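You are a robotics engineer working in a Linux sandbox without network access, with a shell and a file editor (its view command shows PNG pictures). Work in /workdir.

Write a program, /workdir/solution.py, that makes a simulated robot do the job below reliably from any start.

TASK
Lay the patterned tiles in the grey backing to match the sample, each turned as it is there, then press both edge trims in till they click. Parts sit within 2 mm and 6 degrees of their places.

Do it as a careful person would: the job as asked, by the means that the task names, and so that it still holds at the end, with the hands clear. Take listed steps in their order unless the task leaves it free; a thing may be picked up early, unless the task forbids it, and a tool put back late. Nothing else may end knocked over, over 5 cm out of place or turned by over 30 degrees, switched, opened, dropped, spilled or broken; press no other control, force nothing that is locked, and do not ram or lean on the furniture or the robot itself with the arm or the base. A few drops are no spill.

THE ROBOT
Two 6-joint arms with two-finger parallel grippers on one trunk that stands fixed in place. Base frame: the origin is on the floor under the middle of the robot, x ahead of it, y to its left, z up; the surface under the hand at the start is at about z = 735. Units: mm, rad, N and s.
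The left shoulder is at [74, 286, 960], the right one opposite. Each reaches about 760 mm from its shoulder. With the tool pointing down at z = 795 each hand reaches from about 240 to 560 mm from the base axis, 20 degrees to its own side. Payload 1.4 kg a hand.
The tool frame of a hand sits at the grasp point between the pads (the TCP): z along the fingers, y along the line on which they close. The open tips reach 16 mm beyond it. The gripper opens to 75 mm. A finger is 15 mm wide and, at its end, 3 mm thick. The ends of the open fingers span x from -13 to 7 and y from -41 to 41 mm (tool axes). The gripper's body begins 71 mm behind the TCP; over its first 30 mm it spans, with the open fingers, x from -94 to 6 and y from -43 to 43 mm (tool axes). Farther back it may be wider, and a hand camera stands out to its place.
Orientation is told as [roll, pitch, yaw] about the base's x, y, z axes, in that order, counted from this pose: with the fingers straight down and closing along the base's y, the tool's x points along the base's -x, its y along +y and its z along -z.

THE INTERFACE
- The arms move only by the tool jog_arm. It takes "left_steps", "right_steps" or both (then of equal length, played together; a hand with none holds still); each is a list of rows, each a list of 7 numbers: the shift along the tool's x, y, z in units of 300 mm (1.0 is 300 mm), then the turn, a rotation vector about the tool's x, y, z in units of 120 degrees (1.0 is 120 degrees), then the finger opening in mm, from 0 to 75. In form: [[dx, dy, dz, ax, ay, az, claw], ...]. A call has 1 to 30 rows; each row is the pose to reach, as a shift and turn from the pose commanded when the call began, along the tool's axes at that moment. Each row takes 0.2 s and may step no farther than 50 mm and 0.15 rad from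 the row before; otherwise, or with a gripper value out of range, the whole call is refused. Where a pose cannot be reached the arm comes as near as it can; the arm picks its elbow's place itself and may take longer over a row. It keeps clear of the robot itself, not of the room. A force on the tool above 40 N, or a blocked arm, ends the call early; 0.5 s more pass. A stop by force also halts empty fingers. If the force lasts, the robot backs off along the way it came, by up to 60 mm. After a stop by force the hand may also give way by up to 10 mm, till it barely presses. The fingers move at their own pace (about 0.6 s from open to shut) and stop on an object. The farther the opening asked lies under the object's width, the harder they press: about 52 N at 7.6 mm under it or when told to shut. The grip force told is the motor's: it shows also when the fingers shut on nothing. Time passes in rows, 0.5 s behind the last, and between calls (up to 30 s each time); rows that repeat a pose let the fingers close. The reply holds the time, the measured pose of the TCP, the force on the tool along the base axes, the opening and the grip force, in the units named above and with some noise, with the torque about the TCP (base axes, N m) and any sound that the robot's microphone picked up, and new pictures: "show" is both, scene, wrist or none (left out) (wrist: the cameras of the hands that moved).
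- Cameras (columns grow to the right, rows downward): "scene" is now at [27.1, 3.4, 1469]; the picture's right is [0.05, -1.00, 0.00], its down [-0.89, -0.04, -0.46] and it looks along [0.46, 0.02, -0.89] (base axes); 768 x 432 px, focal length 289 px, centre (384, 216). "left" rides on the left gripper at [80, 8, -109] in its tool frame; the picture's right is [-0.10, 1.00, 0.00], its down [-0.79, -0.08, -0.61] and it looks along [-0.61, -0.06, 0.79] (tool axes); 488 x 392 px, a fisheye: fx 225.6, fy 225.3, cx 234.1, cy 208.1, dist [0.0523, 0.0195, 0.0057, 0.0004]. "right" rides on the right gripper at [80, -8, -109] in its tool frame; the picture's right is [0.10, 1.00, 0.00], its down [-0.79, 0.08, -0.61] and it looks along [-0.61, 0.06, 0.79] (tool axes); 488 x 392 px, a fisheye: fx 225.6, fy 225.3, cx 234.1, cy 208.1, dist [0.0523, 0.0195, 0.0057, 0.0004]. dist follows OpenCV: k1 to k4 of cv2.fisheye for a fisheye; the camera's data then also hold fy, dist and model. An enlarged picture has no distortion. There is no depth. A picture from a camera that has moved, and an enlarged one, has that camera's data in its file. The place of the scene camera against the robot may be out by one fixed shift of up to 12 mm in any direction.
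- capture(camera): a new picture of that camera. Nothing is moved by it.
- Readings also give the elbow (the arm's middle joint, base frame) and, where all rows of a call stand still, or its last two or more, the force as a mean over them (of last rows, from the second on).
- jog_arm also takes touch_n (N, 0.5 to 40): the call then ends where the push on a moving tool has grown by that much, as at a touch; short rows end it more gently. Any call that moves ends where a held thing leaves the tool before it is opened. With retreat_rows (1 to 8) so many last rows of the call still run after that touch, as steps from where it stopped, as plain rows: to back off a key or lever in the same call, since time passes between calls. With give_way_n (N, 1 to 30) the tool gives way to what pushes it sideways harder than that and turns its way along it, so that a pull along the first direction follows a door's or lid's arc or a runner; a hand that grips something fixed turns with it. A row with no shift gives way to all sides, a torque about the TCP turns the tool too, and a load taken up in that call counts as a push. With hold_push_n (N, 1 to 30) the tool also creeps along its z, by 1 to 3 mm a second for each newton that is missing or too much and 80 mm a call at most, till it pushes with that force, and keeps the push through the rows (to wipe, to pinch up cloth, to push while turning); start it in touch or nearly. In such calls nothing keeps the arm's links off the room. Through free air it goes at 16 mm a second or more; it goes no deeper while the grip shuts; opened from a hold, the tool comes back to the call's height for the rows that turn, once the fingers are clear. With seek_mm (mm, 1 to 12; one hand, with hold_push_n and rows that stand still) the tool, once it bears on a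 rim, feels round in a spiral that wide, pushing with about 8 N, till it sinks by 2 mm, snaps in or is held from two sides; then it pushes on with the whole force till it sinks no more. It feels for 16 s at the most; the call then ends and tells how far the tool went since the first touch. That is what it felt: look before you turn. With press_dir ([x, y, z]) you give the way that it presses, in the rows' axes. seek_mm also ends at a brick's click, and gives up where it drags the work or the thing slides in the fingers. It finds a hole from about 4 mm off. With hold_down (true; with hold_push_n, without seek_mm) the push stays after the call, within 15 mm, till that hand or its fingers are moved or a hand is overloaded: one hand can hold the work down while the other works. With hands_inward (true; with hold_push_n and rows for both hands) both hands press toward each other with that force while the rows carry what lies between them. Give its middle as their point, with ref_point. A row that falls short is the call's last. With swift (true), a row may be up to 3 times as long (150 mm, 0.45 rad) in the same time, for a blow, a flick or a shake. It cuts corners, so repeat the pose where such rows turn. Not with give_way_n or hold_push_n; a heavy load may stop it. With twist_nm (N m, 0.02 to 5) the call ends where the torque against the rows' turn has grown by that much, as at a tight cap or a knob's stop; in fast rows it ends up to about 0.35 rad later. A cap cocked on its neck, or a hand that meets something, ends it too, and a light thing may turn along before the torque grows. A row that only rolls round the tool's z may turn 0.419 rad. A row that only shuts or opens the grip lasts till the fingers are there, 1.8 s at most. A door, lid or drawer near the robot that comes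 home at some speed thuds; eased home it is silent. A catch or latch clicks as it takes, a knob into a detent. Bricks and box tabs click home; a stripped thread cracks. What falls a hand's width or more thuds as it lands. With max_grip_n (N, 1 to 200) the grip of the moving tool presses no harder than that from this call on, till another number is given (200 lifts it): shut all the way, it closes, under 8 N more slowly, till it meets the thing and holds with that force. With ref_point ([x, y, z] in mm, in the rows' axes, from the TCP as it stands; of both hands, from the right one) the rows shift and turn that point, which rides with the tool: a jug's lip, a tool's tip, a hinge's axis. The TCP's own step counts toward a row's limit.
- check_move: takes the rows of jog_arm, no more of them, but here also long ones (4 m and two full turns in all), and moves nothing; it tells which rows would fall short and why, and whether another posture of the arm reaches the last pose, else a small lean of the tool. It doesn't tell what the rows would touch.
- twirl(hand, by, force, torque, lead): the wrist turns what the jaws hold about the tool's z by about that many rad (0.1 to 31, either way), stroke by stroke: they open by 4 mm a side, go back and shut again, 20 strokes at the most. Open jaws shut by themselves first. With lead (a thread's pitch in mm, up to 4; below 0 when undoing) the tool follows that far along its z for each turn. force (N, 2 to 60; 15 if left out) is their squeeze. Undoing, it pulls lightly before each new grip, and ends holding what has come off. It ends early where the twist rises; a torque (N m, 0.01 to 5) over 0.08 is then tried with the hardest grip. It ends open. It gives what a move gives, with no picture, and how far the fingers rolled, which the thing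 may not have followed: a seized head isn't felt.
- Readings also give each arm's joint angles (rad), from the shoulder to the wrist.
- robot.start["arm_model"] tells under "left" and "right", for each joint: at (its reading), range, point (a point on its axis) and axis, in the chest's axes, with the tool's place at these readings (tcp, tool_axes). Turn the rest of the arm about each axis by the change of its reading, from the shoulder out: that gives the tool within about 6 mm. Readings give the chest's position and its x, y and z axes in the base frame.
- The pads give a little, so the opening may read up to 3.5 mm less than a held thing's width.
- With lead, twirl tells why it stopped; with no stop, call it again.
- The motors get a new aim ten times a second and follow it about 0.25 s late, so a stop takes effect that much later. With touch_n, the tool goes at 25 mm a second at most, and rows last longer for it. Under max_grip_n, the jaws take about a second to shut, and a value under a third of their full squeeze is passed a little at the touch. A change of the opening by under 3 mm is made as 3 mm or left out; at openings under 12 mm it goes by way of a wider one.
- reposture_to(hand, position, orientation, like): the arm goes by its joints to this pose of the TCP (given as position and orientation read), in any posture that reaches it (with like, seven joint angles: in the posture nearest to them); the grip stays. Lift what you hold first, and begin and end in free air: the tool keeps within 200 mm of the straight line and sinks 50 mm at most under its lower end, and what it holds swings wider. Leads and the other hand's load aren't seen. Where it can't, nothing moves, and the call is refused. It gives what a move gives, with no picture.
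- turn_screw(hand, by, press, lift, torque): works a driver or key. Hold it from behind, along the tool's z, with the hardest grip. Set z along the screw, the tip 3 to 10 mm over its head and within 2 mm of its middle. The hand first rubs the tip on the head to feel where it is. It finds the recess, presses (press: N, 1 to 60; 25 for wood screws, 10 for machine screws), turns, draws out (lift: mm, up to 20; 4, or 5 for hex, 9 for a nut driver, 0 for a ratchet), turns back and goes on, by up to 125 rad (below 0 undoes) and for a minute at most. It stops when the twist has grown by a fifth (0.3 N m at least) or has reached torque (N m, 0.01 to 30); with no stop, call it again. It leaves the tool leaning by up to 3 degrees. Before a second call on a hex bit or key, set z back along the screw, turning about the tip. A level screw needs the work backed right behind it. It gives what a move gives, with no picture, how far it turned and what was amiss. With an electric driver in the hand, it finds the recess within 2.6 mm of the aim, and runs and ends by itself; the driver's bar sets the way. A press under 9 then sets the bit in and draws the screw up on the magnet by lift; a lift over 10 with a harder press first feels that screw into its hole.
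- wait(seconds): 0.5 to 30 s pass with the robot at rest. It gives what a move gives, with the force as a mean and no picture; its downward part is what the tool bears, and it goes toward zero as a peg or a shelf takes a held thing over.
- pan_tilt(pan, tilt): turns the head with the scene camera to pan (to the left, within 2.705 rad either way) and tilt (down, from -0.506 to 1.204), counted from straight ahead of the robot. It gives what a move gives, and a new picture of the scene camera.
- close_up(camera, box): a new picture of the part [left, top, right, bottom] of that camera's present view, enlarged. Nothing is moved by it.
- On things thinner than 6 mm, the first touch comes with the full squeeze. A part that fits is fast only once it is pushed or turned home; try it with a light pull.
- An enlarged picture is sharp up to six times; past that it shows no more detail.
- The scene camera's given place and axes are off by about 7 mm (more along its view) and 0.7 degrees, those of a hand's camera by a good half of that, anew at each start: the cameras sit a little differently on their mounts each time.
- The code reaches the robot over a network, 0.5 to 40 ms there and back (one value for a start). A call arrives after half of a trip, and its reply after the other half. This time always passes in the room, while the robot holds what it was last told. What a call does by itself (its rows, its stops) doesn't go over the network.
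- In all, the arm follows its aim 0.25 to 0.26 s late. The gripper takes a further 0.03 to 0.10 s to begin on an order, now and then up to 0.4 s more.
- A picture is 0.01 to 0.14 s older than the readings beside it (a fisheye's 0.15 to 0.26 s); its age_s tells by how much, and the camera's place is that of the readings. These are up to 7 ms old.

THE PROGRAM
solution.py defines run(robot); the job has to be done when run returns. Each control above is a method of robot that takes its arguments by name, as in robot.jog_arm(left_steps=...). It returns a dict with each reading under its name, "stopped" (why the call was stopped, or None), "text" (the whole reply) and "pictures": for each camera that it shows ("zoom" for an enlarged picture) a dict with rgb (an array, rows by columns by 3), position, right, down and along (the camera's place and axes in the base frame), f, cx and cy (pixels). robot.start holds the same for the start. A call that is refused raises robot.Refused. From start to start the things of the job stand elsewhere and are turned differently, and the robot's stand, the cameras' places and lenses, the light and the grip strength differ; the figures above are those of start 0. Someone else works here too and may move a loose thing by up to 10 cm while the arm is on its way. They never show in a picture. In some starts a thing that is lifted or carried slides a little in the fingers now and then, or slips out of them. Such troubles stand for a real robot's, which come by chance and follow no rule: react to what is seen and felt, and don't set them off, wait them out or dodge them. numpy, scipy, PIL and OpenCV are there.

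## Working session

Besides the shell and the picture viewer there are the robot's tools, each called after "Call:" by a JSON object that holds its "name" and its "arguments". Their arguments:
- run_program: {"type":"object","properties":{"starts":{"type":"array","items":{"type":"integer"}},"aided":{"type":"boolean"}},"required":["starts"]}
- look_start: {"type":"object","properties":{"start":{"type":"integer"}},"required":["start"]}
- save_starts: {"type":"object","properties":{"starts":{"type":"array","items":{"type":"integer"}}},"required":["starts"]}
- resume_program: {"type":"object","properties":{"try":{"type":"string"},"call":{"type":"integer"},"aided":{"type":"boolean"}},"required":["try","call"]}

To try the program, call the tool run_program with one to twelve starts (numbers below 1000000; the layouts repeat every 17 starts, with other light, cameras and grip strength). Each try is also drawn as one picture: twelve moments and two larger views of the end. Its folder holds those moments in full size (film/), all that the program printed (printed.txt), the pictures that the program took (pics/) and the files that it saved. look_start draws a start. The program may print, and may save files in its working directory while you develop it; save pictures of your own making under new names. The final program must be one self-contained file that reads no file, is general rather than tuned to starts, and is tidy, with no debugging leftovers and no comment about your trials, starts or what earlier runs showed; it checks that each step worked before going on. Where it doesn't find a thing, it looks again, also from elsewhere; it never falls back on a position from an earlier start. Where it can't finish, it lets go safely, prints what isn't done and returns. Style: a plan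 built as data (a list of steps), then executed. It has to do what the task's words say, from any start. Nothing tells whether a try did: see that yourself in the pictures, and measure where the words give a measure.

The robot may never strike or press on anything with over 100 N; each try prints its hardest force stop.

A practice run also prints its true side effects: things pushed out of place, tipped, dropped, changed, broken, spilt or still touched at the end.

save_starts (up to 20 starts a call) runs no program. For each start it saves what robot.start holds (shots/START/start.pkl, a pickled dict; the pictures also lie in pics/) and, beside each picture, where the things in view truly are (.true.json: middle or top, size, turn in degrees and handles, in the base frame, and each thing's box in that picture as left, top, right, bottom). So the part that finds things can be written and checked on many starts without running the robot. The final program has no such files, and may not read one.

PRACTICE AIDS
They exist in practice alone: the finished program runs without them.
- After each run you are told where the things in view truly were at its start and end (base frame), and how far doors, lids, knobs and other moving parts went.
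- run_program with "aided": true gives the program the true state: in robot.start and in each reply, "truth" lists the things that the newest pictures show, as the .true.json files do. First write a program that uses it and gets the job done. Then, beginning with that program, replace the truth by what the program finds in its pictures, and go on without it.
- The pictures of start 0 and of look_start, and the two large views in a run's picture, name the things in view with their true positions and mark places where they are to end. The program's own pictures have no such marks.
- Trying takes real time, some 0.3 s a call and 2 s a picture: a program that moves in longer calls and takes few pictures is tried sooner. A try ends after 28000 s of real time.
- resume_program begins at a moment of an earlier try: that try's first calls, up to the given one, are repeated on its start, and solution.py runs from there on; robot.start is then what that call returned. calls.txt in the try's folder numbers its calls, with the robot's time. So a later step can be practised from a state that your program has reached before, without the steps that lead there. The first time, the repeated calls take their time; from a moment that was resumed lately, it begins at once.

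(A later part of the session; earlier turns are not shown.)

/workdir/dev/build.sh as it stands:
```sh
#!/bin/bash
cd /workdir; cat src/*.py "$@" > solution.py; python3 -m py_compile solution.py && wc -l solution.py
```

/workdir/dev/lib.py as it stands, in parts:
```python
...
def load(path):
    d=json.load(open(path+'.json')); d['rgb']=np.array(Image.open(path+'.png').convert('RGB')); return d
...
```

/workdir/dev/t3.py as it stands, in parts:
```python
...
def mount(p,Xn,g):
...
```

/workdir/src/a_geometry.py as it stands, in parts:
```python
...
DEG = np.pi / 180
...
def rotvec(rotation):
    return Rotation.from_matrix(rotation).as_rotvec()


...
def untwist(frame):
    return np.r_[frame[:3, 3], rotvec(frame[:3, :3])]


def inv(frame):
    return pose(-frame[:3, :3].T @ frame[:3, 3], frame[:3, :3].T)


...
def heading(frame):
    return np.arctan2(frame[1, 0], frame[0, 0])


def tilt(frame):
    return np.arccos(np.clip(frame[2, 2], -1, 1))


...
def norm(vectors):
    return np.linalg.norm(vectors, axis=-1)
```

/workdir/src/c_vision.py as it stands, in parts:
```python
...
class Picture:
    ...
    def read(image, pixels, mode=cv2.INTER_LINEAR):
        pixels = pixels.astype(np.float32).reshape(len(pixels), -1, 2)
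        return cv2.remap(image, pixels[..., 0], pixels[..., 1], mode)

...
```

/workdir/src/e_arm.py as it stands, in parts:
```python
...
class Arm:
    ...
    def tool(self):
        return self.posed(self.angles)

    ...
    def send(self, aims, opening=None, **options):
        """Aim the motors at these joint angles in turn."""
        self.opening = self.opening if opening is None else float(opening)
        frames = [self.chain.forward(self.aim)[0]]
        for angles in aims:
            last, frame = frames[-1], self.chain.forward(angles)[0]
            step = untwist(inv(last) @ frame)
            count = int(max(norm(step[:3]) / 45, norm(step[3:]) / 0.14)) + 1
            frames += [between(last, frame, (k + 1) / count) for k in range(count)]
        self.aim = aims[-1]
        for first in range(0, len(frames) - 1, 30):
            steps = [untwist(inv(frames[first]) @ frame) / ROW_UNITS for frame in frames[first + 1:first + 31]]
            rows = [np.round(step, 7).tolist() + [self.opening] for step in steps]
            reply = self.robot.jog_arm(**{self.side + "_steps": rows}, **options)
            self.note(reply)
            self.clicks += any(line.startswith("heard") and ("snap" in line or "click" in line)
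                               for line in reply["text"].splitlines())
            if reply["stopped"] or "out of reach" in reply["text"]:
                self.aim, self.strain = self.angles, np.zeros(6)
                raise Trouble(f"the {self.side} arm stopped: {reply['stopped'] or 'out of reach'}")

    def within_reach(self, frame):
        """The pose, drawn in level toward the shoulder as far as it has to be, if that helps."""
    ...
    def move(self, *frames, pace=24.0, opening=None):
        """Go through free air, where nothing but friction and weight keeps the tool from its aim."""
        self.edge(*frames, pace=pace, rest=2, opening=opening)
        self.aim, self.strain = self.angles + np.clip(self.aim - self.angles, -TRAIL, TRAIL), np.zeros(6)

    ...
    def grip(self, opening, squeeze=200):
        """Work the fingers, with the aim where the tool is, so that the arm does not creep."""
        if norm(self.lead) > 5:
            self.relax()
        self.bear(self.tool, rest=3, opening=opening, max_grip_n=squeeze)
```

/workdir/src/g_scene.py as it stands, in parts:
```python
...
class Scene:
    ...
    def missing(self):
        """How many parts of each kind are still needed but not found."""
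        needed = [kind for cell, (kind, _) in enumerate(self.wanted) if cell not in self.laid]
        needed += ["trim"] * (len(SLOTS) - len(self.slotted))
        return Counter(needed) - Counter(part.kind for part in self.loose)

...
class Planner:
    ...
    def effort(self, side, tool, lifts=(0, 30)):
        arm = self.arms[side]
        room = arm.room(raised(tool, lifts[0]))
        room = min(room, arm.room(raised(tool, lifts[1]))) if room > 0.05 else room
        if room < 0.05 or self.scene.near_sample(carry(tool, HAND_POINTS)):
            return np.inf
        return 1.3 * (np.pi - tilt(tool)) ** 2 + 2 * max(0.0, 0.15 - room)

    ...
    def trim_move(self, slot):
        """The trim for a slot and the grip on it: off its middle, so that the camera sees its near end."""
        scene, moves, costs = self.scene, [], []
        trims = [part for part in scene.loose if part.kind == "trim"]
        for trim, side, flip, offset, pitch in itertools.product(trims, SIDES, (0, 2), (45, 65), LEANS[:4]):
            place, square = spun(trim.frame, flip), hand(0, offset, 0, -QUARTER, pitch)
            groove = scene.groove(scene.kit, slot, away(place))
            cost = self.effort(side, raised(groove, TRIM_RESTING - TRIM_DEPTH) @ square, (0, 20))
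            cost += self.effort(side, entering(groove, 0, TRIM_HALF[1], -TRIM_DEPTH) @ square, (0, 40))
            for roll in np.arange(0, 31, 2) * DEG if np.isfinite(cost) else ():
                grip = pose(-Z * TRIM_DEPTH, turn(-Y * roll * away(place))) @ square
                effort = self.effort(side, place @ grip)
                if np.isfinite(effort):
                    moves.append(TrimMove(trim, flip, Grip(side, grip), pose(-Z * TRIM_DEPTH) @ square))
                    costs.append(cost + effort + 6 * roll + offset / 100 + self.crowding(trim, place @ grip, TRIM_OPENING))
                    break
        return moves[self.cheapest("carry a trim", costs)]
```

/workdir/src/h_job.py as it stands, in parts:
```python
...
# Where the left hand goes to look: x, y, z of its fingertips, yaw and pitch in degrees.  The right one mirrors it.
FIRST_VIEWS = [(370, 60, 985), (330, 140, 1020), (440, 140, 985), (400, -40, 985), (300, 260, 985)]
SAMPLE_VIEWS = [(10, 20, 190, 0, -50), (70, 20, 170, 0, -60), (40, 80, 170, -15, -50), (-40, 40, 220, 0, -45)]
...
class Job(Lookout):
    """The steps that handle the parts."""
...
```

```bash
cd /workdir && python3 - <<'EOF'
p='/workdir/src/h_job.py'; s=open(p).read()
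s=s.replace("FIRST_VIEWS = [(370, 60, 985), (330, 140, 1020), (440, 140, 985), (400, -40, 985), (300, 260, 985)]","FIRST_VIEWS = [(335, 80, 975), (420, 140, 975, 0, -20), (400, -20, 975, 0, -20), (300, 260, 975, -40)]")
open(p,'w').write(s)
p='/workdir/src/g_scene.py'; s=open(p).read()
s=s.replace("effort = self.effort(side, place @ grip)\n                if np","effort = self.effort(side, place @ grip, (0, 12))\n                if np")
open(p,'w').write(s)
p='/workdir/src/e_arm.py'; s=open(p).read()
s=s.replace("""        self.aim = aims[-1]
        for first""","""        for first""")
s=s.replace("""or 'out of reach'}")
""","""or 'out of reach'}")
        self.aim = aims[-1]
""")
open(p,'w').write(s)
EOF
cat > dev/trace.py <<'EOF'


import pickle, copy, builtins, traceback, time as _time
np.set_printoptions(precision=1, suppress=True, linewidth=200)
U = np.repeat([1, DEG], 3)
class _S: n = 0; t = 0.0; lines = []; looks = []; states = {}; job = None; fmax = 0; jogs = []
def log(*a): _S.lines.append('%4d %5.0f ' % (_S.n, _S.t) + ' '.join(str(x) for x in a))
def print(*a): log('!!', *a); builtins.print('%d %.0f' % (_S.n, _S.t), *a)
class _Robot:
    def __init__(s, r): s.r = r; s.start = r.start; s.Refused = r.Refused
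    def __getattr__(s, k):
        def f(**kw):
            rep = getattr(s.r, k)(**kw); _S.n += 1; _S.t = rep.get('time_s', _S.t)
            if k == 'jog_arm':
                side = 'left' if 'left_steps' in kw else 'right'
                extra = [l for l in rep['text'].split('\n') if l and not l.startswith(('left_', 'right_', 'time', 'chest', 'head', 'truth'))]
                F = np.array(rep[side + '_contact_force'])
                _S.jogs.append((_S.n, side, len(kw[side + '_steps']), rep[side + '_position'], F, rep[side + '_finger_gap']))
                if extra or norm(F) > 7: log('   jog', side, 'F', F, 'gap', rep[side + '_finger_gap'], extra)
            if rep.get('truth'): _S.truth = rep['truth']
            return rep
        return f
def _wrap(cls, name, after=None, before=None):
    old = getattr(cls, name)
    def new(self, *a, **k):
        if before: before(self, *a, **k)
        r = old(self, *a, **k)
        if after: after(self, r, *a, **k)
        return r
    setattr(cls, name, new)
def _u(T): return untwist(T) / U
def _look(a, p, zoom=None):
    j = _S.job; l = j.load
    _S.looks.append((_S.n, a.side, a.tool, a.mount, a.gap, copy.deepcopy(j.scene), l and (l.part.kind, l.in_hand)))
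_wrap(Arm, 'look', _look)
_wrap(Arm, 'find_fingers', lambda a, r: log('fingers', a.side, r, a.mount[:3, 3]))
_fb = fit_backing
def fit_backing(*a, **k): _S.fb = _fb(*a, **k); return _S.fb
_ft = fit_tile
def fit_tile(*a, **k): _S.ft = _ft(*a, **k); return _S.ft
_fr = fit_trim
def fit_trim(*a, **k): _S.fr = _fr(*a, **k); return _S.fr
_rf = read_face
def read_face(*a, **k): _S.rf = _rf(*a, **k); return _S.rf
_so = stands_out
def stands_out(*a, **k): _S.so = _so(*a, **k); return _S.so
_cm = corner_misses
def corner_misses(f, g):
    r = _cm(f, g); log('      miss', _u(inv(g) @ f), 'xy %.2f' % np.abs(r[:, :2]).max()); return r
_wrap(Job, 'glimpse_backing', lambda j, r, a, p, g: log('    kit %.2f n%d' % (_S.fb.support, _S.fb.count), _u(inv(g) @ a.eye @ _S.fb.frame), 'NO' * (r is None)))
_wrap(Job, 'see_tile', lambda j, r, a, k, g, s: log('    tile %.2f %s%d %.2f' % (_S.ft.support, str(_S.rf[0])[0], _S.rf[1], _S.rf[2]), _u(inv(g) @ a.eye @ _S.ft.frame), 'NO' * (r is None), 'F', a.force))
_wrap(Job, 'scan', lambda j, r, a: log('  scan', a.side, a.tool[:3, 3].round(), 'missing', dict(j.scene.missing()), 'loose', len(j.scene.loose)))
_wrap(Job, 'find_parts', lambda j, r: log('parts', [(p.kind[0], p.frame[:3, 3].round().astype(int).tolist(), round(heading(p.frame) / DEG)) for p in j.scene.loose]))
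_wrap(Job, 'read_sample', lambda j, r, s: log('sample', ' '.join(k[0] + str(q) for k, q in j.scene.wanted), _u(j.scene.sample)))
_wrap(Job, 'take_tile', None, lambda j, m: log(' take', m.tile.kind, m.tile.frame[:3, 3].round(), m.grip.side, 'pitch %.0f' % ((np.pi - tilt(m.grip.frame)) / DEG), 'cell', m.cell, m.spot is not None and m.spot[:2, 3]))
_wrap(Job, 'take_trim', None, lambda j, m: log(' take trim', m.trim.frame[:3, 3].round(), m.grip.side, 'flip', m.flip, 'pitch %.0f' % ((np.pi - tilt(m.square)) / DEG), 'roll %.0f' % (norm(rotvec((m.grip.frame @ inv(m.square))[:3, :3])) / DEG)))
_wrap(Job, 'close_on', lambda j, r, a, *k: log('  held gap', a.gap, 'F', a.force), lambda j, a, p, *k: log('  close', *(('trimfit %.2f n%d' % (_S.fr.support, _S.fr.count), _u(a.eye @ _S.fr.frame)) if p.kind == 'trim' else ())))
_wrap(Job, 'see_held_trim', lambda j, r: log('  held trim %.2f' % _S.fr.support, _u(j.load.move.square @ j.load.arm.mount @ _S.fr.frame)))
_wrap(Job, 'tongue', lambda j, r, g: log('      tongue', r[0], 'held %.1f' % r[1, 2], 'far', r[2, [0, 2]], 'F', j.load.arm.force, 'L', j.load.arm.lead))
_wrap(Job, 'level_trim', lambda j, r, s: log('  levelled', _u(j.load.move.square @ j.load.in_hand)))
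_wrap(Job, 'nudge', lambda j, r, *a: log('  NUDGED'))
_wrap(Job, 'let_go', lambda j, r, *a: log('  let go'))
_wrap(Job, 'recover', None, lambda j: log(' recover'))
_init = Job.__init__
def _i(j, r): _init(j, r); _S.job = j
Job.__init__ = _i
_perform = perform
def _state(job):
    robots = [a.robot for a in job.arms.values()]
    for a in job.arms.values(): a.robot = None
    lens = [a.lens for a in job.arms.values()]
    for a in job.arms.values(): a.lens = None
    try:
        d = dict(arms={k: {n: v for n, v in vars(a).items() if n not in ('chain', 'robot', 'lens')} for k, a in job.arms.items()}, out=list(job.out),
                 scene={**vars(job.scene), 'loose': [(p.kind, p.frame) for p in job.scene.loose]})
        return pickle.dumps(d)
    finally:
        for a, r, l in zip(job.arms.values(), robots, lens): a.robot, a.lens = r, l
def perform(job, step, refused):
    log('STEP', step.title); _S.states[step.title] = (_S.n, _state(job)); return _perform(job, step, refused)
_run = run
def run(robot):
    try: _run(_Robot(robot))
    except Exception: print(traceback.format_exc())
    finally:
        open('log.txt', 'w').write('\n'.join(_S.lines) + '\n')
        looks = [(*l[:5], {**vars(l[5]), 'loose': [(p.kind, p.frame) for p in l[5].loose]}, l[6]) for l in _S.looks]
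        pickle.dump((looks, _S.states, _S.jogs), open('trace.pkl', 'wb'))
EOF
dev/build.sh dev/trace.py
```

```text
1666 solution.py
```

Call:
{"name": "run_program", "arguments": {"starts": [9,0,5], "aided": true}}

```text
start 9: the program ran to its end; ended at 667 s after 528 calls; force stops 0; side effects: none; picture: runs/013_start9/film.png
truly, at the start (base frame, mm): yellow patterned tile middle [385.0, -100.0, 759.0], turned 87.0 degrees; blue patterned tile middle [295.0, 350.0, 759.0], turned -93.0 degrees; green patterned tile middle [340.0, 440.0, 759.0], turned 177.0 degrees; blue patterned tile middle [340.0, -190.0, 759.0], turned -177.0 degrees; yellow patterned tile middle [385.0, 350.0, 759.0], turned -90.0 degrees; blue patterned tile middle [295.0, -100.0, 759.0], turned 3.0 degrees; yellow patterned tile middle [430.0, -190.0, 759.0], turned -93.0 degrees; green patterned tile middle [475.0, -100.0, 759.0], turned -180.0 degrees; yellow patterned tile middle [475.0, 350.0, 759.0], turned 93.0 degrees; blue patterned tile middle [430.0, 440.0, 759.0], turned 90.0 degrees; aluminium edge trim middle [495.0, 125.0, 757.0], turned -90.0 degrees; aluminium edge trim middle [540.0, 125.0, 757.0], turned -90.0 degrees; grey tile backing middle [365.0, 125.0, 758.0], turned -90.0 degrees; tiling kit board middle [465.0, 125.0, 745.0], turned -90.0 degrees; finished border sample middle [660.0, 125.0, 830.0], turned -90.0 degrees
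truly, at the end (base frame, mm): yellow patterned tile middle [338.0, 71.0, 769.0], turned 90.0 degrees; blue patterned tile middle [338.0, 233.0, 769.0], turned 90.0 degrees; green patterned tile middle [392.0, 125.0, 769.0], turned -90.0 degrees; blue patterned tile middle [338.0, 17.0, 769.0], turned 180.0 degrees; yellow patterned tile middle [392.0, 233.0, 769.0], turned 0.0 degrees; blue patterned tile middle [392.0, 71.0, 769.0], turned 0.0 degrees; yellow patterned tile middle [392.0, 17.0, 769.0], turned -90.0 degrees; green patterned tile middle [338.0, 126.0, 769.0], turned 90.0 degrees; yellow patterned tile middle [339.0, 179.0, 769.0], turned 180.0 degrees; blue patterned tile middle [392.0, 179.0, 769.0], turned -90.0 degrees; aluminium edge trim middle [301.0, 125.0, 769.0], turned -90.0 degrees; aluminium edge trim middle [540.0, 124.0, 757.0], turned -90.0 degrees; orange work t-shirt middle [360.0, -504.0, 776.0], its own corners (two of the hem, then the upper outer ends) [[224.0, -460.0, 737.0], [360.0, -486.0, 736.0], [274.0, -581.0, 738.0], [290.0, -425.0, 736.0]], the middle of its top edge [499.0, -513.0, 744.0], 13% lying open; grey tile backing middle [365.0, 125.0, 758.0], turned -90.0 degrees
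71 116 lay the tile in row 2, column 1: the fingers did not get hold of the yellow part
417 524 stand the far trim in its slot: the fingers did not get hold of the trim part
438 558 stand the far trim in its slot: the backing is not to be seen from here
449 570 stand the far trim in its slot: the backing is not where it was
461 583 stand the far trim in its slot: the backing is not where it was
473 596 stand the far trim in its slot: the backing is not where it was
484 608 stand the far trim in its slot: the backing is not where it was
502 628 stand the far trim in its slot: the backing is not to be seen from here
507 634 stand the far trim in its slot: the backing is not to be seen from here
516 646 take the hands away: something holds the left hand back
528 667 Not done: stand the far trim in its slot; press the far trim home; check the finished panel

start 0: the program ran to its end; ended at 749 s after 630 calls; force stops 0; side effects: tb trim1 is still touched; picture: runs/013_start0/film.png
truly, at the start (base frame, mm): yellow patterned tile middle [435.0, -200.0, 759.0], turned 87.0 degrees; blue patterned tile middle [345.0, 250.0, 759.0], turned -93.0 degrees; green patterned tile middle [390.0, 340.0, 759.0], turned 177.0 degrees; blue patterned tile middle [390.0, -290.0, 759.0], turned -177.0 degrees; yellow patterned tile middle [435.0, 250.0, 759.0], turned -90.0 degrees; blue patterned tile middle [345.0, -200.0, 759.0], turned 3.0 degrees; yellow patterned tile middle [480.0, -290.0, 759.0], turned -93.0 degrees; green patterned tile middle [525.0, -200.0, 759.0], turned -180.0 degrees; yellow patterned tile middle [525.0, 250.0, 759.0], turned 93.0 degrees; blue patterned tile middle [480.0, 340.0, 759.0], turned 90.0 degrees; aluminium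 edge trim middle [270.0, 0.0, 757.0], turned -74.0 degrees; aluminium edge trim middle [591.0, -30.0, 757.0], turned -92.0 degrees; grey tile backing middle [415.0, 25.0, 758.0], turned -90.0 degrees; tiling kit board middle [515.0, 25.0, 745.0], turned -90.0 degrees
truly, at the end (base frame, mm): yellow patterned tile middle [442.0, -82.0, 769.0], turned -90.0 degrees; blue patterned tile middle [442.0, 79.0, 769.0], turned -90.0 degrees; green patterned tile middle [442.0, 25.0, 769.0], turned -90.0 degrees; blue patterned tile middle [388.0, -83.0, 769.0], turned -180.0 degrees; yellow patterned tile middle [442.0, 133.0, 769.0], turned 0.0 degrees; blue patterned tile middle [442.0, -29.0, 769.0], turned 0.0 degrees; yellow patterned tile middle [388.0, -29.0, 769.0], turned 90.0 degrees; green patterned tile middle [388.0, 25.0, 769.0], turned 90.0 degrees; yellow patterned tile middle [388.0, 79.0, 769.0], turned -180.0 degrees; blue patterned tile middle [388.0, 133.0, 769.0], turned 90.0 degrees; aluminium edge trim middle [351.0, 25.0, 769.0], turned -90.0 degrees; aluminium edge trim middle [477.0, 28.0, 827.0], turned -90.0 degrees; grey tile backing middle [415.0, 25.0, 758.0], turned -90.0 degrees; tiling kit board middle [515.0, 25.0, 745.0], turned -90.0 degrees; finished border sample middle [710.0, 25.0, 830.0], turned -90.0 degrees
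353 426 stand the near trim in its slot: the trim is not where it was
361 440 stand the near trim in its slot: the trim is not where it was
399 490 stand the near trim in its slot: the trim did not go into its slot
467 569 stand the far trim in its slot: the backing is not where it was
491 595 stand the far trim in its slot: the backing is not where it was
511 618 stand the far trim in its slot: the backing is not where it was
534 643 stand the far trim in its slot: the backing is not where it was
550 661 stand the far trim in its slot: the backing is not where it was
574 687 stand the far trim in its slot: the backing is not where it was
600 716 stand the far trim in its slot: the backing is not where it was
622 740 stand the far trim in its slot: the backing is not where it was
624 743 take the hands away: the right arm does not reach that far
626 745 take the hands away: the right arm does not reach that far
628 747 take the hands away: the right arm does not reach that far
630 749 take the hands away: the right arm does not reach that far
630 749 Not done: stand the far trim in its slot; press the far trim home; check the finished panel; take the hands away

start 5: the program ran to its end; ended at 455 s after 328 calls; force stops 0; side effects: none; picture: runs/013_start5/film.png
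truly, at the start (base frame, mm): yellow patterned tile middle [485.0, -200.0, 759.0], turned 87.0 degrees; blue patterned tile middle [395.0, 250.0, 759.0], turned -93.0 degrees; green patterned tile middle [440.0, 340.0, 759.0], turned 177.0 degrees; blue patterned tile middle [440.0, -290.0, 759.0], turned -177.0 degrees; yellow patterned tile middle [485.0, 250.0, 759.0], turned -90.0 degrees; blue patterned tile middle [395.0, -200.0, 759.0], turned 3.0 degrees; yellow patterned tile middle [530.0, -290.0, 759.0], turned -93.0 degrees; green patterned tile middle [575.0, -200.0, 759.0], turned -180.0 degrees; yellow patterned tile middle [575.0, 250.0, 759.0], turned 93.0 degrees; blue patterned tile middle [530.0, 340.0, 759.0], turned 90.0 degrees; aluminium edge trim middle [595.0, 25.0, 757.0], turned -90.0 degrees; aluminium edge trim middle [640.0, 25.0, 757.0], turned -90.0 degrees; grey tile backing middle [465.0, 25.0, 758.0], turned -90.0 degrees; tiling kit board middle [565.0, 25.0, 745.0], turned -90.0 degrees
truly, at the end (base frame, mm): yellow patterned tile middle [492.0, -83.0, 769.0], turned -90.0 degrees; blue patterned tile middle [395.0, 250.0, 759.0], turned -93.0 degrees; green patterned tile middle [438.0, 25.0, 769.0], turned 90.0 degrees; blue patterned tile middle [438.0, -83.0, 769.0], turned -180.0 degrees; yellow patterned tile middle [485.0, 250.0, 759.0], turned -90.0 degrees; blue patterned tile middle [492.0, -29.0, 769.0], turned 0.0 degrees; yellow patterned tile middle [438.0, -29.0, 769.0], turned 90.0 degrees; green patterned tile middle [575.0, -200.0, 759.0], turned 180.0 degrees; yellow patterned tile middle [575.0, 250.0, 759.0], turned 93.0 degrees; blue patterned tile middle [530.0, 340.0, 759.0], turned 90.0 degrees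; aluminium edge trim middle [595.0, 25.0, 757.0], turned -90.0 degrees; aluminium edge trim middle [640.0, 25.0, 757.0], turned -90.0 degrees; orange work t-shirt middle [460.0, -604.0, 776.0], its own corners (two of the hem, then the upper outer ends) [[324.0, -560.0, 737.0], [460.0, -586.0, 736.0], [374.0, -681.0, 738.0], [390.0, -525.0, 736.0]], the middle of its top edge [599.0, -613.0, 744.0], 13% lying open
101 152 lay the tile in row 1, column 2: the right arm stopped: stopped in row 9 (right hand): the held thing left the tool; the commanded pose is now the measured one
256 332 lay the tile in row 2, column 3: the green tile is not where it was
267 349 lay the tile in row 2, column 3: the green tile is not where it was
275 364 lay the tile in row 2, column 3: the green tile is not where it was
286 380 lay the tile in row 2, column 3: the green tile is not where it was
294 396 lay the tile in row 2, column 3: the green tile is not where it was
304 411 lay the tile in row 2, column 3: the green tile is not where it was
312 426 lay the tile in row 2, column 3: the green tile is not where it was
323 443 lay the tile in row 2, column 3: the green tile is not where it was
328 455 Not done: lay the tile in row 2, column 3; lay the tile in row 1, column 4; lay the tile in row 2, column 4; lay the tile in row 1, column 5; lay the tile in row 2, column 5; check the tiles; stand the near trim in its slot; press the near trim home; stand the far trim in its slot; press the far trim home; check the finished panel
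```

```bash
cd /workdir; cut -c1-190 runs/013_start9/log.txt | head -150
```

```text
   0     0 STEP find the backing with the left camera
   1     5    jog right F [ 0.4  0.3 -0.1] gap 74.9 ["right joints allow a turn about the tool's z of: [2.793, -1.571]"]
   2     6    jog left F [-0.4  1.8 -0.7] gap 74.9 ["left joints allow a turn about the tool's z of: [2.793, -1.396]"]
   3     6 fingers left True [  81.3    7.2 -109. ]
   4     6 STEP read the sample
   5    11    jog left F [ 2.4 -0.3  0.1] gap 74.9 ["left joints allow a turn about the tool's z of: [2.618, -1.571]"]
   6    11 STEP survey the left side
   7    15    jog left F [-2.  -0.1 -0.2] gap 74.9 ["left joints allow a turn about the tool's z of: [2.443, -1.745]"]
   8    15     kit 0.98 n996 [-2.3  1.2 -0.9 -0.   0.1  0.2] 
   8    15   scan left [-37.  60. 150.] missing {'blue': 1, 'yellow': 1, 'green': 1, 'trim': 2} loose 7
   9    19    jog left F [0.5 0.  0.7] gap 74.9 ["left joints allow a turn about the tool's z of: [3.316, -1.047]"]
  10    19     kit 0.97 n1021 [ 0.9 -1.2 -0.4  0.2 -0.2  0.1] 
  10    19   scan left [-58.  52. 133.] missing {'blue': 1, 'yellow': 1, 'trim': 2} loose 8
  11    26    jog left F [-0.3 -1.5  0.7] gap 74.9 ["left joints allow a turn about the tool's z of: [0.873, -3.491]"]
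  12    26     kit 1.00 n726 [ 0.1  3.4 -0.   0.4  0.3  0.1] 
  12    26   scan left [-40. 148. 110.] missing {'blue': 1, 'yellow': 1, 'trim': 2} loose 8
  13    32    jog left F [ 1.8  0.2 -0.4] gap 74.9 ["left joints allow a turn about the tool's z of: [1.92, -2.269]"]
  14    32     kit 0.99 n1076 [-4.9  3.6 -1.9  0.3  0.2  0.1] 
  14    32   scan left [  3. 215. 150.] missing {'blue': 1, 'yellow': 1, 'trim': 1} loose 9
  15    38    jog left F [1.2 0.6 0.3] gap 74.9 ["left joints allow a turn about the tool's z of: [0.873, -3.316]"]
  16    38     kit 1.00 n998 [ 1.4 -0.4  0.5 -0.1  0.  -0.3] 
  16    38   scan left [120.  89. 152.] missing {'blue': 1, 'yellow': 1} loose 10
  16    38 STEP find the backing with the right camera
  17    45    jog left F [-0.2 -0.2  0.2] gap 74.9 ["left joints allow a turn about the tool's z of: [1.571, -2.793]"]
  18    50    jog right F [-1.  -0.6 -0.6] gap 74.9 ["right joints allow a turn about the tool's z of: [1.396, -2.793]"]
  19    50 fingers right True [  77.    -6.8 -106.5]
  20    50 STEP survey the right side
  21    54    jog right F [2.1 2.  0.1] gap 74.9 ["right joints allow a turn about the tool's z of: [1.047, -0.175]"]
  22    54     kit 0.43 n444 [-5.3  4.4  2.3  1.   1.2  0.1] NO
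  22    54   scan right [-24. -66. 150.] missing {} loose 12
  23    58    jog right F [1.2 1.1 0.3] gap 74.9 ["right joints allow a turn about the tool's z of: [0.349, -3.84]"]
  24    58     kit 0.99 n1039 [-1.4  3.6  2.   0.6 -0.1 -0.2] 
  24    58   scan right [-59. -53. 130.] missing {} loose 12
  25    64    jog right F [ 0.5  0.5 -0.5] gap 74.9 ["right joints allow a turn about the tool's z of: [2.618, -1.571]"]
  26    64     kit 1.00 n708 [ 2.4 -2.4 -0.4 -0.3 -0.3 -0.1] 
  26    64   scan right [ -40. -147.  112.] missing {} loose 12
  27    68    jog right F [1.1 0.3 0.2] gap 74.9 ["right joints allow a turn about the tool's z of: [1.396, -2.793]"]
  28    68     kit 1.00 n1101 [ 1.5 -2.9 -4.7 -0.5  0.5 -0.3] 
  28    68   scan right [   1. -215.  151.] missing {} loose 12
  29    72    jog right F [-1.9 -0.8 -0.2] gap 74.9 ["right joints allow a turn about the tool's z of: [2.618, -1.396]"]
  30    72     kit 1.00 n989 [ 1.3  1.6 -0.9 -0.2  0.2 -0.2] 
  30    72   scan right [  84. -117.  152.] missing {} loose 12
  30    72 STEP find all parts
  30    72 STEP lay the tile in row 1, column 1
  30    72  take blue [ -25. -315.   -1.] right pitch 0 cell 0 False
  31    77    jog right F [-0.8 -0.1 -0.2] gap 63.1 ["right joints allow a turn about the tool's z of: [1.745, -2.618]"]
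  32    77     tile 1.00 b0 1.00 [ 1.3  0.1 -4.7 -0.3 -0.5 -0.1]  F [-0.8 -0.1 -0.2]
  33    79    jog right F [0.4 0.4 0.9] gap 63.1 ["right joints allow a turn about the tool's z of: [1.745, -2.618]"]
  34    79     tile 1.00 b0 1.00 [-0.5  0.3 -0.1  0.1 -0.1  0.1]  F [0.4 0.4 0.9]
  35    80    jog right F [-0.6 -0.1 -0.4] gap 63.1 ["right joints allow a turn about the tool's z of: [1.745, -2.618]"]
  36    82    jog right F [ 0.2  0.4 -0.2] gap 63.1 ["right joints allow a turn about the tool's z of: [1.745, -2.618]"]
  37    82    jog right F [ 0.3  0.4 -0.4] gap 63.1 ["right joints allow a turn about the tool's z of: [1.745, -2.618]"]
  38    82     tile 1.00 b0 1.00 [-0.6 -0.3  0.7  0.   0.1  0.1]  F [ 0.3  0.4 -0.4]
  38    82   close
  39    84    jog right F [-0.3  0.7  0.4] gap 49.4 ["right joints allow a turn about the tool's z of: [1.745, -2.618]"]
  40    86    jog right F [-0.6  0.3 -1.6] gap 49.4 ["right joints allow a turn about the tool's z of: [1.745, -2.618]"]
  40    86   held gap 49.4 F [-0.6  0.3 -1.6]
  41    87    jog right F [-0.1  0.  -1.1] gap 49.4 ["right joints allow a turn about the tool's z of: [1.745, -2.618]"]
  42    91    jog right F [-1.  -0.7  0. ] gap 49.4 ["right joints allow a turn about the tool's z of: [1.047, -2.967]"]
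  43    91     tile 1.00 b0 1.00 [ 0.6  0.1 -1.3  3.5 -0.3 -0.4]  F [-1.  -0.7  0. ]
  44    91     kit 0.92 n774 [-2.2  2.9  0.7  0.2  0.2  0. ] 
  45    92    jog right F [-1.4 -0.4 -0.6] gap 49.4 ["right joints allow a turn about the tool's z of: [1.222, -2.967]"]
  46    93    jog right F [-1.5 -0.7 -0.9] gap 49.4 ["right joints allow a turn about the tool's z of: [1.222, -2.967]"]
  47    94    jog right F [-0.5 -1.1 -0.5] gap 49.4 ["right joints allow a turn about the tool's z of: [1.222, -2.967]"]
  48    95    jog right F [ 0.6  1.1 -0.9] gap 49.4 ["right joints allow a turn about the tool's z of: [1.222, -2.967]"]
  49    96    jog right F [ 1.4 -0.1 -0.6] gap 49.4 ["right joints allow a turn about the tool's z of: [1.047, -2.967]"]
  50    97    jog right F [ 1.5  2.  -0.7] gap 49.4 ["right joints allow a turn about the tool's z of: [1.222, -2.967]"]
  51    98    jog right F [-1.2 -2.6  0. ] gap 49.4 ["right joints allow a turn about the tool's z of: [1.222, -2.967]"]
  52    98     tile 1.00 b0 1.00 [ 0.  0. -0. -0. -0.  0.]  F [-1.2 -2.6  0. ]
  53    98     kit 0.89 n691 [-0.6 -0.7 -0.4 -0.3 -0.   0. ] 
  53    98       miss [ 0.  -0.8 -1.6 -0.1 -0.1  0.3] xy 0.91
  54    99    jog right F [ 1.3 -0.2 -1.5] gap 49.4 ["right joints allow a turn about the tool's z of: [1.047, -2.967]"]
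  55   100    jog right F [ 1.6  1.1 -0.5] gap 49.4 ["right joints allow a turn about the tool's z of: [1.047, -2.967]"]
  56   100     tile 1.00 b0 1.00 [ 0.  0. -0.  0. -0. -0.]  F [ 1.6  1.1 -0.5]
  57   100     kit 0.91 n710 [ 0.6  0.2  0.6  0.2  0.  -0. ] 
  57   100       miss [ 0.  -0.4 -0.3  0.1 -0.2 -0.2] xy 0.45
  58   102    jog right F [-0.5 -0.4  0.3] gap 57.4 ["right joints allow a turn about the tool's z of: [1.047, -2.967]"]
  58   102   let go
  59   103    jog right F [-0.1  0.7 -0.7] gap 57.4 ["right joints allow a turn about the tool's z of: [1.047, -2.967]"]
  60   104    jog right F [-0.1 -0.2 -0.3] gap 74.9 ["right joints allow a turn about the tool's z of: [1.047, -2.967]"]
  61   104     kit 0.93 n768 [ 0.  -0.8 -0.4 -0.   0.1 -0.1] 
  62   104     tile 1.00 b0 1.00 [ 0.2  1.  -0.4  0.1  0.1 -0. ]  F [-0.1 -0.2 -0.3]
  62   104       miss [ 0.2  1.  -0.4  0.1  0.1 -0. ] xy 1.04
  62   104 STEP lay the tile in row 2, column 1
  62   104  take yellow [  62. -311.    4.] right pitch 0 cell 5 False
  63   106    jog right F [ 0.1  0.5 -0.4] gap 74.9 ["right joints allow a turn about the tool's z of: [1.047, -2.967]"]
  64   110    jog right F [0.3 0.5 0.6] gap 63.1 ["right joints allow a turn about the tool's z of: [1.571, -2.443]"]
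  65   110     tile 0.78 y0 0.97 [ 7.3 -0.9 -0.7 -0.4 -0.9 -0.2]  F [0.3 0.5 0.6]
  66   112    jog right F [-0.2 -0.1  0.5] gap 63.1 ["right joints allow a turn about the tool's z of: [1.571, -2.443]"]
  67   113    jog right F [-2.  -0.8  0.7] gap 63.1 ["right joints allow a turn about the tool's z of: [1.571, -2.443]"]
  68   113     tile 0.76 y0 0.96 [-1.2 -1.3 -0.3  0.   0.1  0.2]  F [-2.  -0.8  0.7]
  69   114    jog right F [0.4 0.  0. ] gap 63.1 ["right joints allow a turn about the tool's z of: [1.571, -2.443]"]
  70   114     tile 0.76 y0 0.94 [-0.7 -0.5 -0.1  0.1 -0.2  0.1]  F [0.4 0.  0. ]
  70   114   close
  71   116    jog right F [ 2.5  1.6 -0.3] gap 39.9 ["right joints allow a turn about the tool's z of: [1.571, -2.618]"]
  71   116 !! lay the tile in row 2, column 1: the fingers did not get hold of the yellow part
  71   116  recover
  72   117    jog right F [1.3 1.9 0.5] gap 39.9 ["right joints allow a turn about the tool's z of: [1.571, -2.618]"]
  73   118    jog right F [1.  1.2 1.6] gap 39.9 ["right joints allow a turn about the tool's z of: [1.571, -2.618]"]
  74   121    jog right F [ 0.   0.2 -0.8] gap 39.9 ["right joints allow a turn about the tool's z of: [1.571, -2.443]"]
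  75   122    jog right F [-0.1 -0.2 -0.1] gap 39.9 ["right joints allow a turn about the tool's z of: [1.571, -2.443]"]
  76   124    jog right F [ 0.  -0.7 -0.9] gap 74.9 ["right joints allow a turn about the tool's z of: [1.745, -2.443]"]
  77   124     kit 0.97 n662 [-1.3 -1.9 -6.5 -0.7  0.4  0. ] 
  77   124   scan right [  62. -311.  136.] missing {} loose 11
  77   124  take yellow [  64. -316.   -0.] right pitch 0 cell 5 False
  78   131    jog right F [-0.1 -0.2  0.3] gap 63.1 ["right joints allow a turn about the tool's z of: [3.142, -0.873]"]
  79   131     tile 1.00 y0 0.99 [ 0.   2.2 -2.9  0.6 -1.  -0.1]  F [-0.1 -0.2  0.3]
  80   133    jog right F [-0.8 -0.2  0.5] gap 63.1 ["right joints allow a turn about the tool's z of: [3.142, -0.873]"]
  81   133     tile 0.96 y0 0.92 [-0.2 -0.3  0.   0.4  0.1 -0.2]  F [-0.8 -0.2  0.5]
  82   134    jog right F [0.2 0.4 0.8] gap 63.1 ["right joints allow a turn about the tool's z of: [3.142, -1.047]"]
  83   134     tile 0.83 y0 0.93 [-0.3 -0.2 -0.  -0.1  0.3  0. ]  F [0.2 0.4 0.8]
  83   134   close
  84   136    jog right F [0.3 0.8 0.4] gap 49.4 ["right joints allow a turn about the tool's z of: [3.142, -1.047]"]
  85   138    jog right F [-0.4 -0.2 -0.1] gap 49.4 ["right joints allow a turn about the tool's z of: [3.142, -0.873]"]
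  85   138   held gap 49.4 F [-0.4 -0.2 -0.1]
  86   139    jog right F [-0.7 -0.7 -0.7] gap 49.4 ["right joints allow a turn about the tool's z of: [3.142, -0.873]"]
  87   142    jog right F [-1.  -1.  -0.8] gap 49.4 ["right joints allow a turn about the tool's z of: [2.793, -1.396]"]
  88   142     tile 0.88 y0 0.99 [ 0.1 -0.1  1.4 -3.3 -1.2  1.1]  F [-1.  -1.  -0.8]
  89   142     kit 0.98 n265 [ 0.4  1.1  1.4 -0.  -0.2 -0. ] 
  90   144    jog right F [-0.3 -0.9 -0.2] gap 49.4 ["right joints allow a turn about the tool's z of: [2.793, -1.396]"]
  91   146    jog right F [ 1.   2.1 -1.1] gap 49.4 ["right joints allow a turn about the tool's z of: [2.793, -1.396]"]
  92   146    jog right F [ 2.4  2.  -0.9] gap 49.4 ["right joints allow a turn about the tool's z of: [2.793, -1.396]"]
  93   147    jog right F [-0.5  0.   0.5] gap 49.4 ["right joints allow a turn about the tool's z of: [2.793, -1.396]"]
  94   147     tile 0.83 y0 0.98 [ 0.  -0.   0.  -0.7 -0.2  0.3]  F [-0.5  0.   0.5]
  95   147     kit 0.99 n249 [ 0.4  0.1  0.1  0.  -0.2 -0.1] 
  95   147       miss [ 0.5 -0.7 -0.3 -0.8 -0.2  0.4] xy 0.88
  96   148    jog right F [ 0.2 -0.1 -1.3] gap 49.4 ["right joints allow a turn about the tool's z of: [2.793, -1.396]"]
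  97   149    jog right F [ 1.8  0.8 -0.7] gap 49.4 ["right joints allow a turn about the tool's z of: [2.793, -1.396]"]
  98   150    jog right F [-0.2 -0.5 -0.3] gap 49.4 ["right joints allow a turn about the tool's z of: [2.793, -1.396]"]
  99   151    jog right F [-0.7 -1.6 -0.4] gap 49.4 ["right joints allow a turn about the tool's z of: [2.793, -1.396]"]
 100   152    jog right F [ 0.   1.2 -0.5] gap 49.4 ["right joints allow a turn about the tool's z of: [2.793, -1.396]"]
 101   153    jog right F [-1.   0.3 -0.7] gap 49.4 ["right joints allow a turn about the tool's z of: [2.793, -1.396]"]
 102   153     tile 0.81 y0 0.98 [-0.  -0.  -0.1 -0.4 -0.1  0.2]  F [-1.   0.3 -0.7]
 103   153     kit 0.98 n265 [-0.3  0.3 -0.1 -0.   0.   0.1] 
 103   153       miss [ 0.1 -0.3  0.2 -0.4 -0.3  0.1] xy 0.38
 104   154    jog right F [ 0.7  1.7 -0.1] gap 57.4 ["right joints allow a turn about the tool's z of: [2.793, -1.396]"]
 104   154   let go
 105   156    jog right F [ 0.8  1.1 -0.1] gap 57.4 ["right joints allow a turn about the tool's z of: [2.793, -1.396]"]
 106   157    jog right F [-0.9 -0.9  0.4] gap 74.9 ["right joints allow a turn about the tool's z of: [2.793, -1.396]"]
 107   157     kit 1.00 n356 [ 1.7 -1.2  0.1 -0.  -0.  -0.2] 
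 108   157     tile 1.00 y0 0.92 [-0.2 -0.9  0.   0.3 -0.2 -0. ]  F [-0.9 -0.9  0.4]
 108   157       miss [-0.2 -0.9  0.   0.3 -0.2 -0. ] xy 0.91
 108   157 STEP lay the tile in row 1, column 2
 108   157  take yellow [  20. -226.   -1.] right pitch 0 cell 1 False
 109   159    jog right F [ 0.5  0.6 -0.8] gap 74.9 ["right joints allow a turn about the tool's z of: [2.793, -1.396]"]
 110   164    jog right F [0.  0.3 0.1] gap 63.1 ["right joints allow a turn about the tool's z of: [1.396, -2.793]"]
 111   164     tile 1.00 y0 0.96 [-0.4 -0.9 -3.2 -0.1  0.  -0. ]  F [0.  0.3 0.1]
 112   166    jog right F [1.2 0.5 0.4] gap 63.1 ["right joints allow a turn about the tool's z of: [1.396, -2.793]"]
 113   167    jog right F [-1.8 -1.2  0.3] gap 63.1 ["right joints allow a turn about the tool's z of: [1.396, -2.793]"]
 114   168    jog right F [-0.2  0.6 -0.6] gap 63.1 ["right joints allow a turn about the tool's z of: [1.396, -2.793]"]
```

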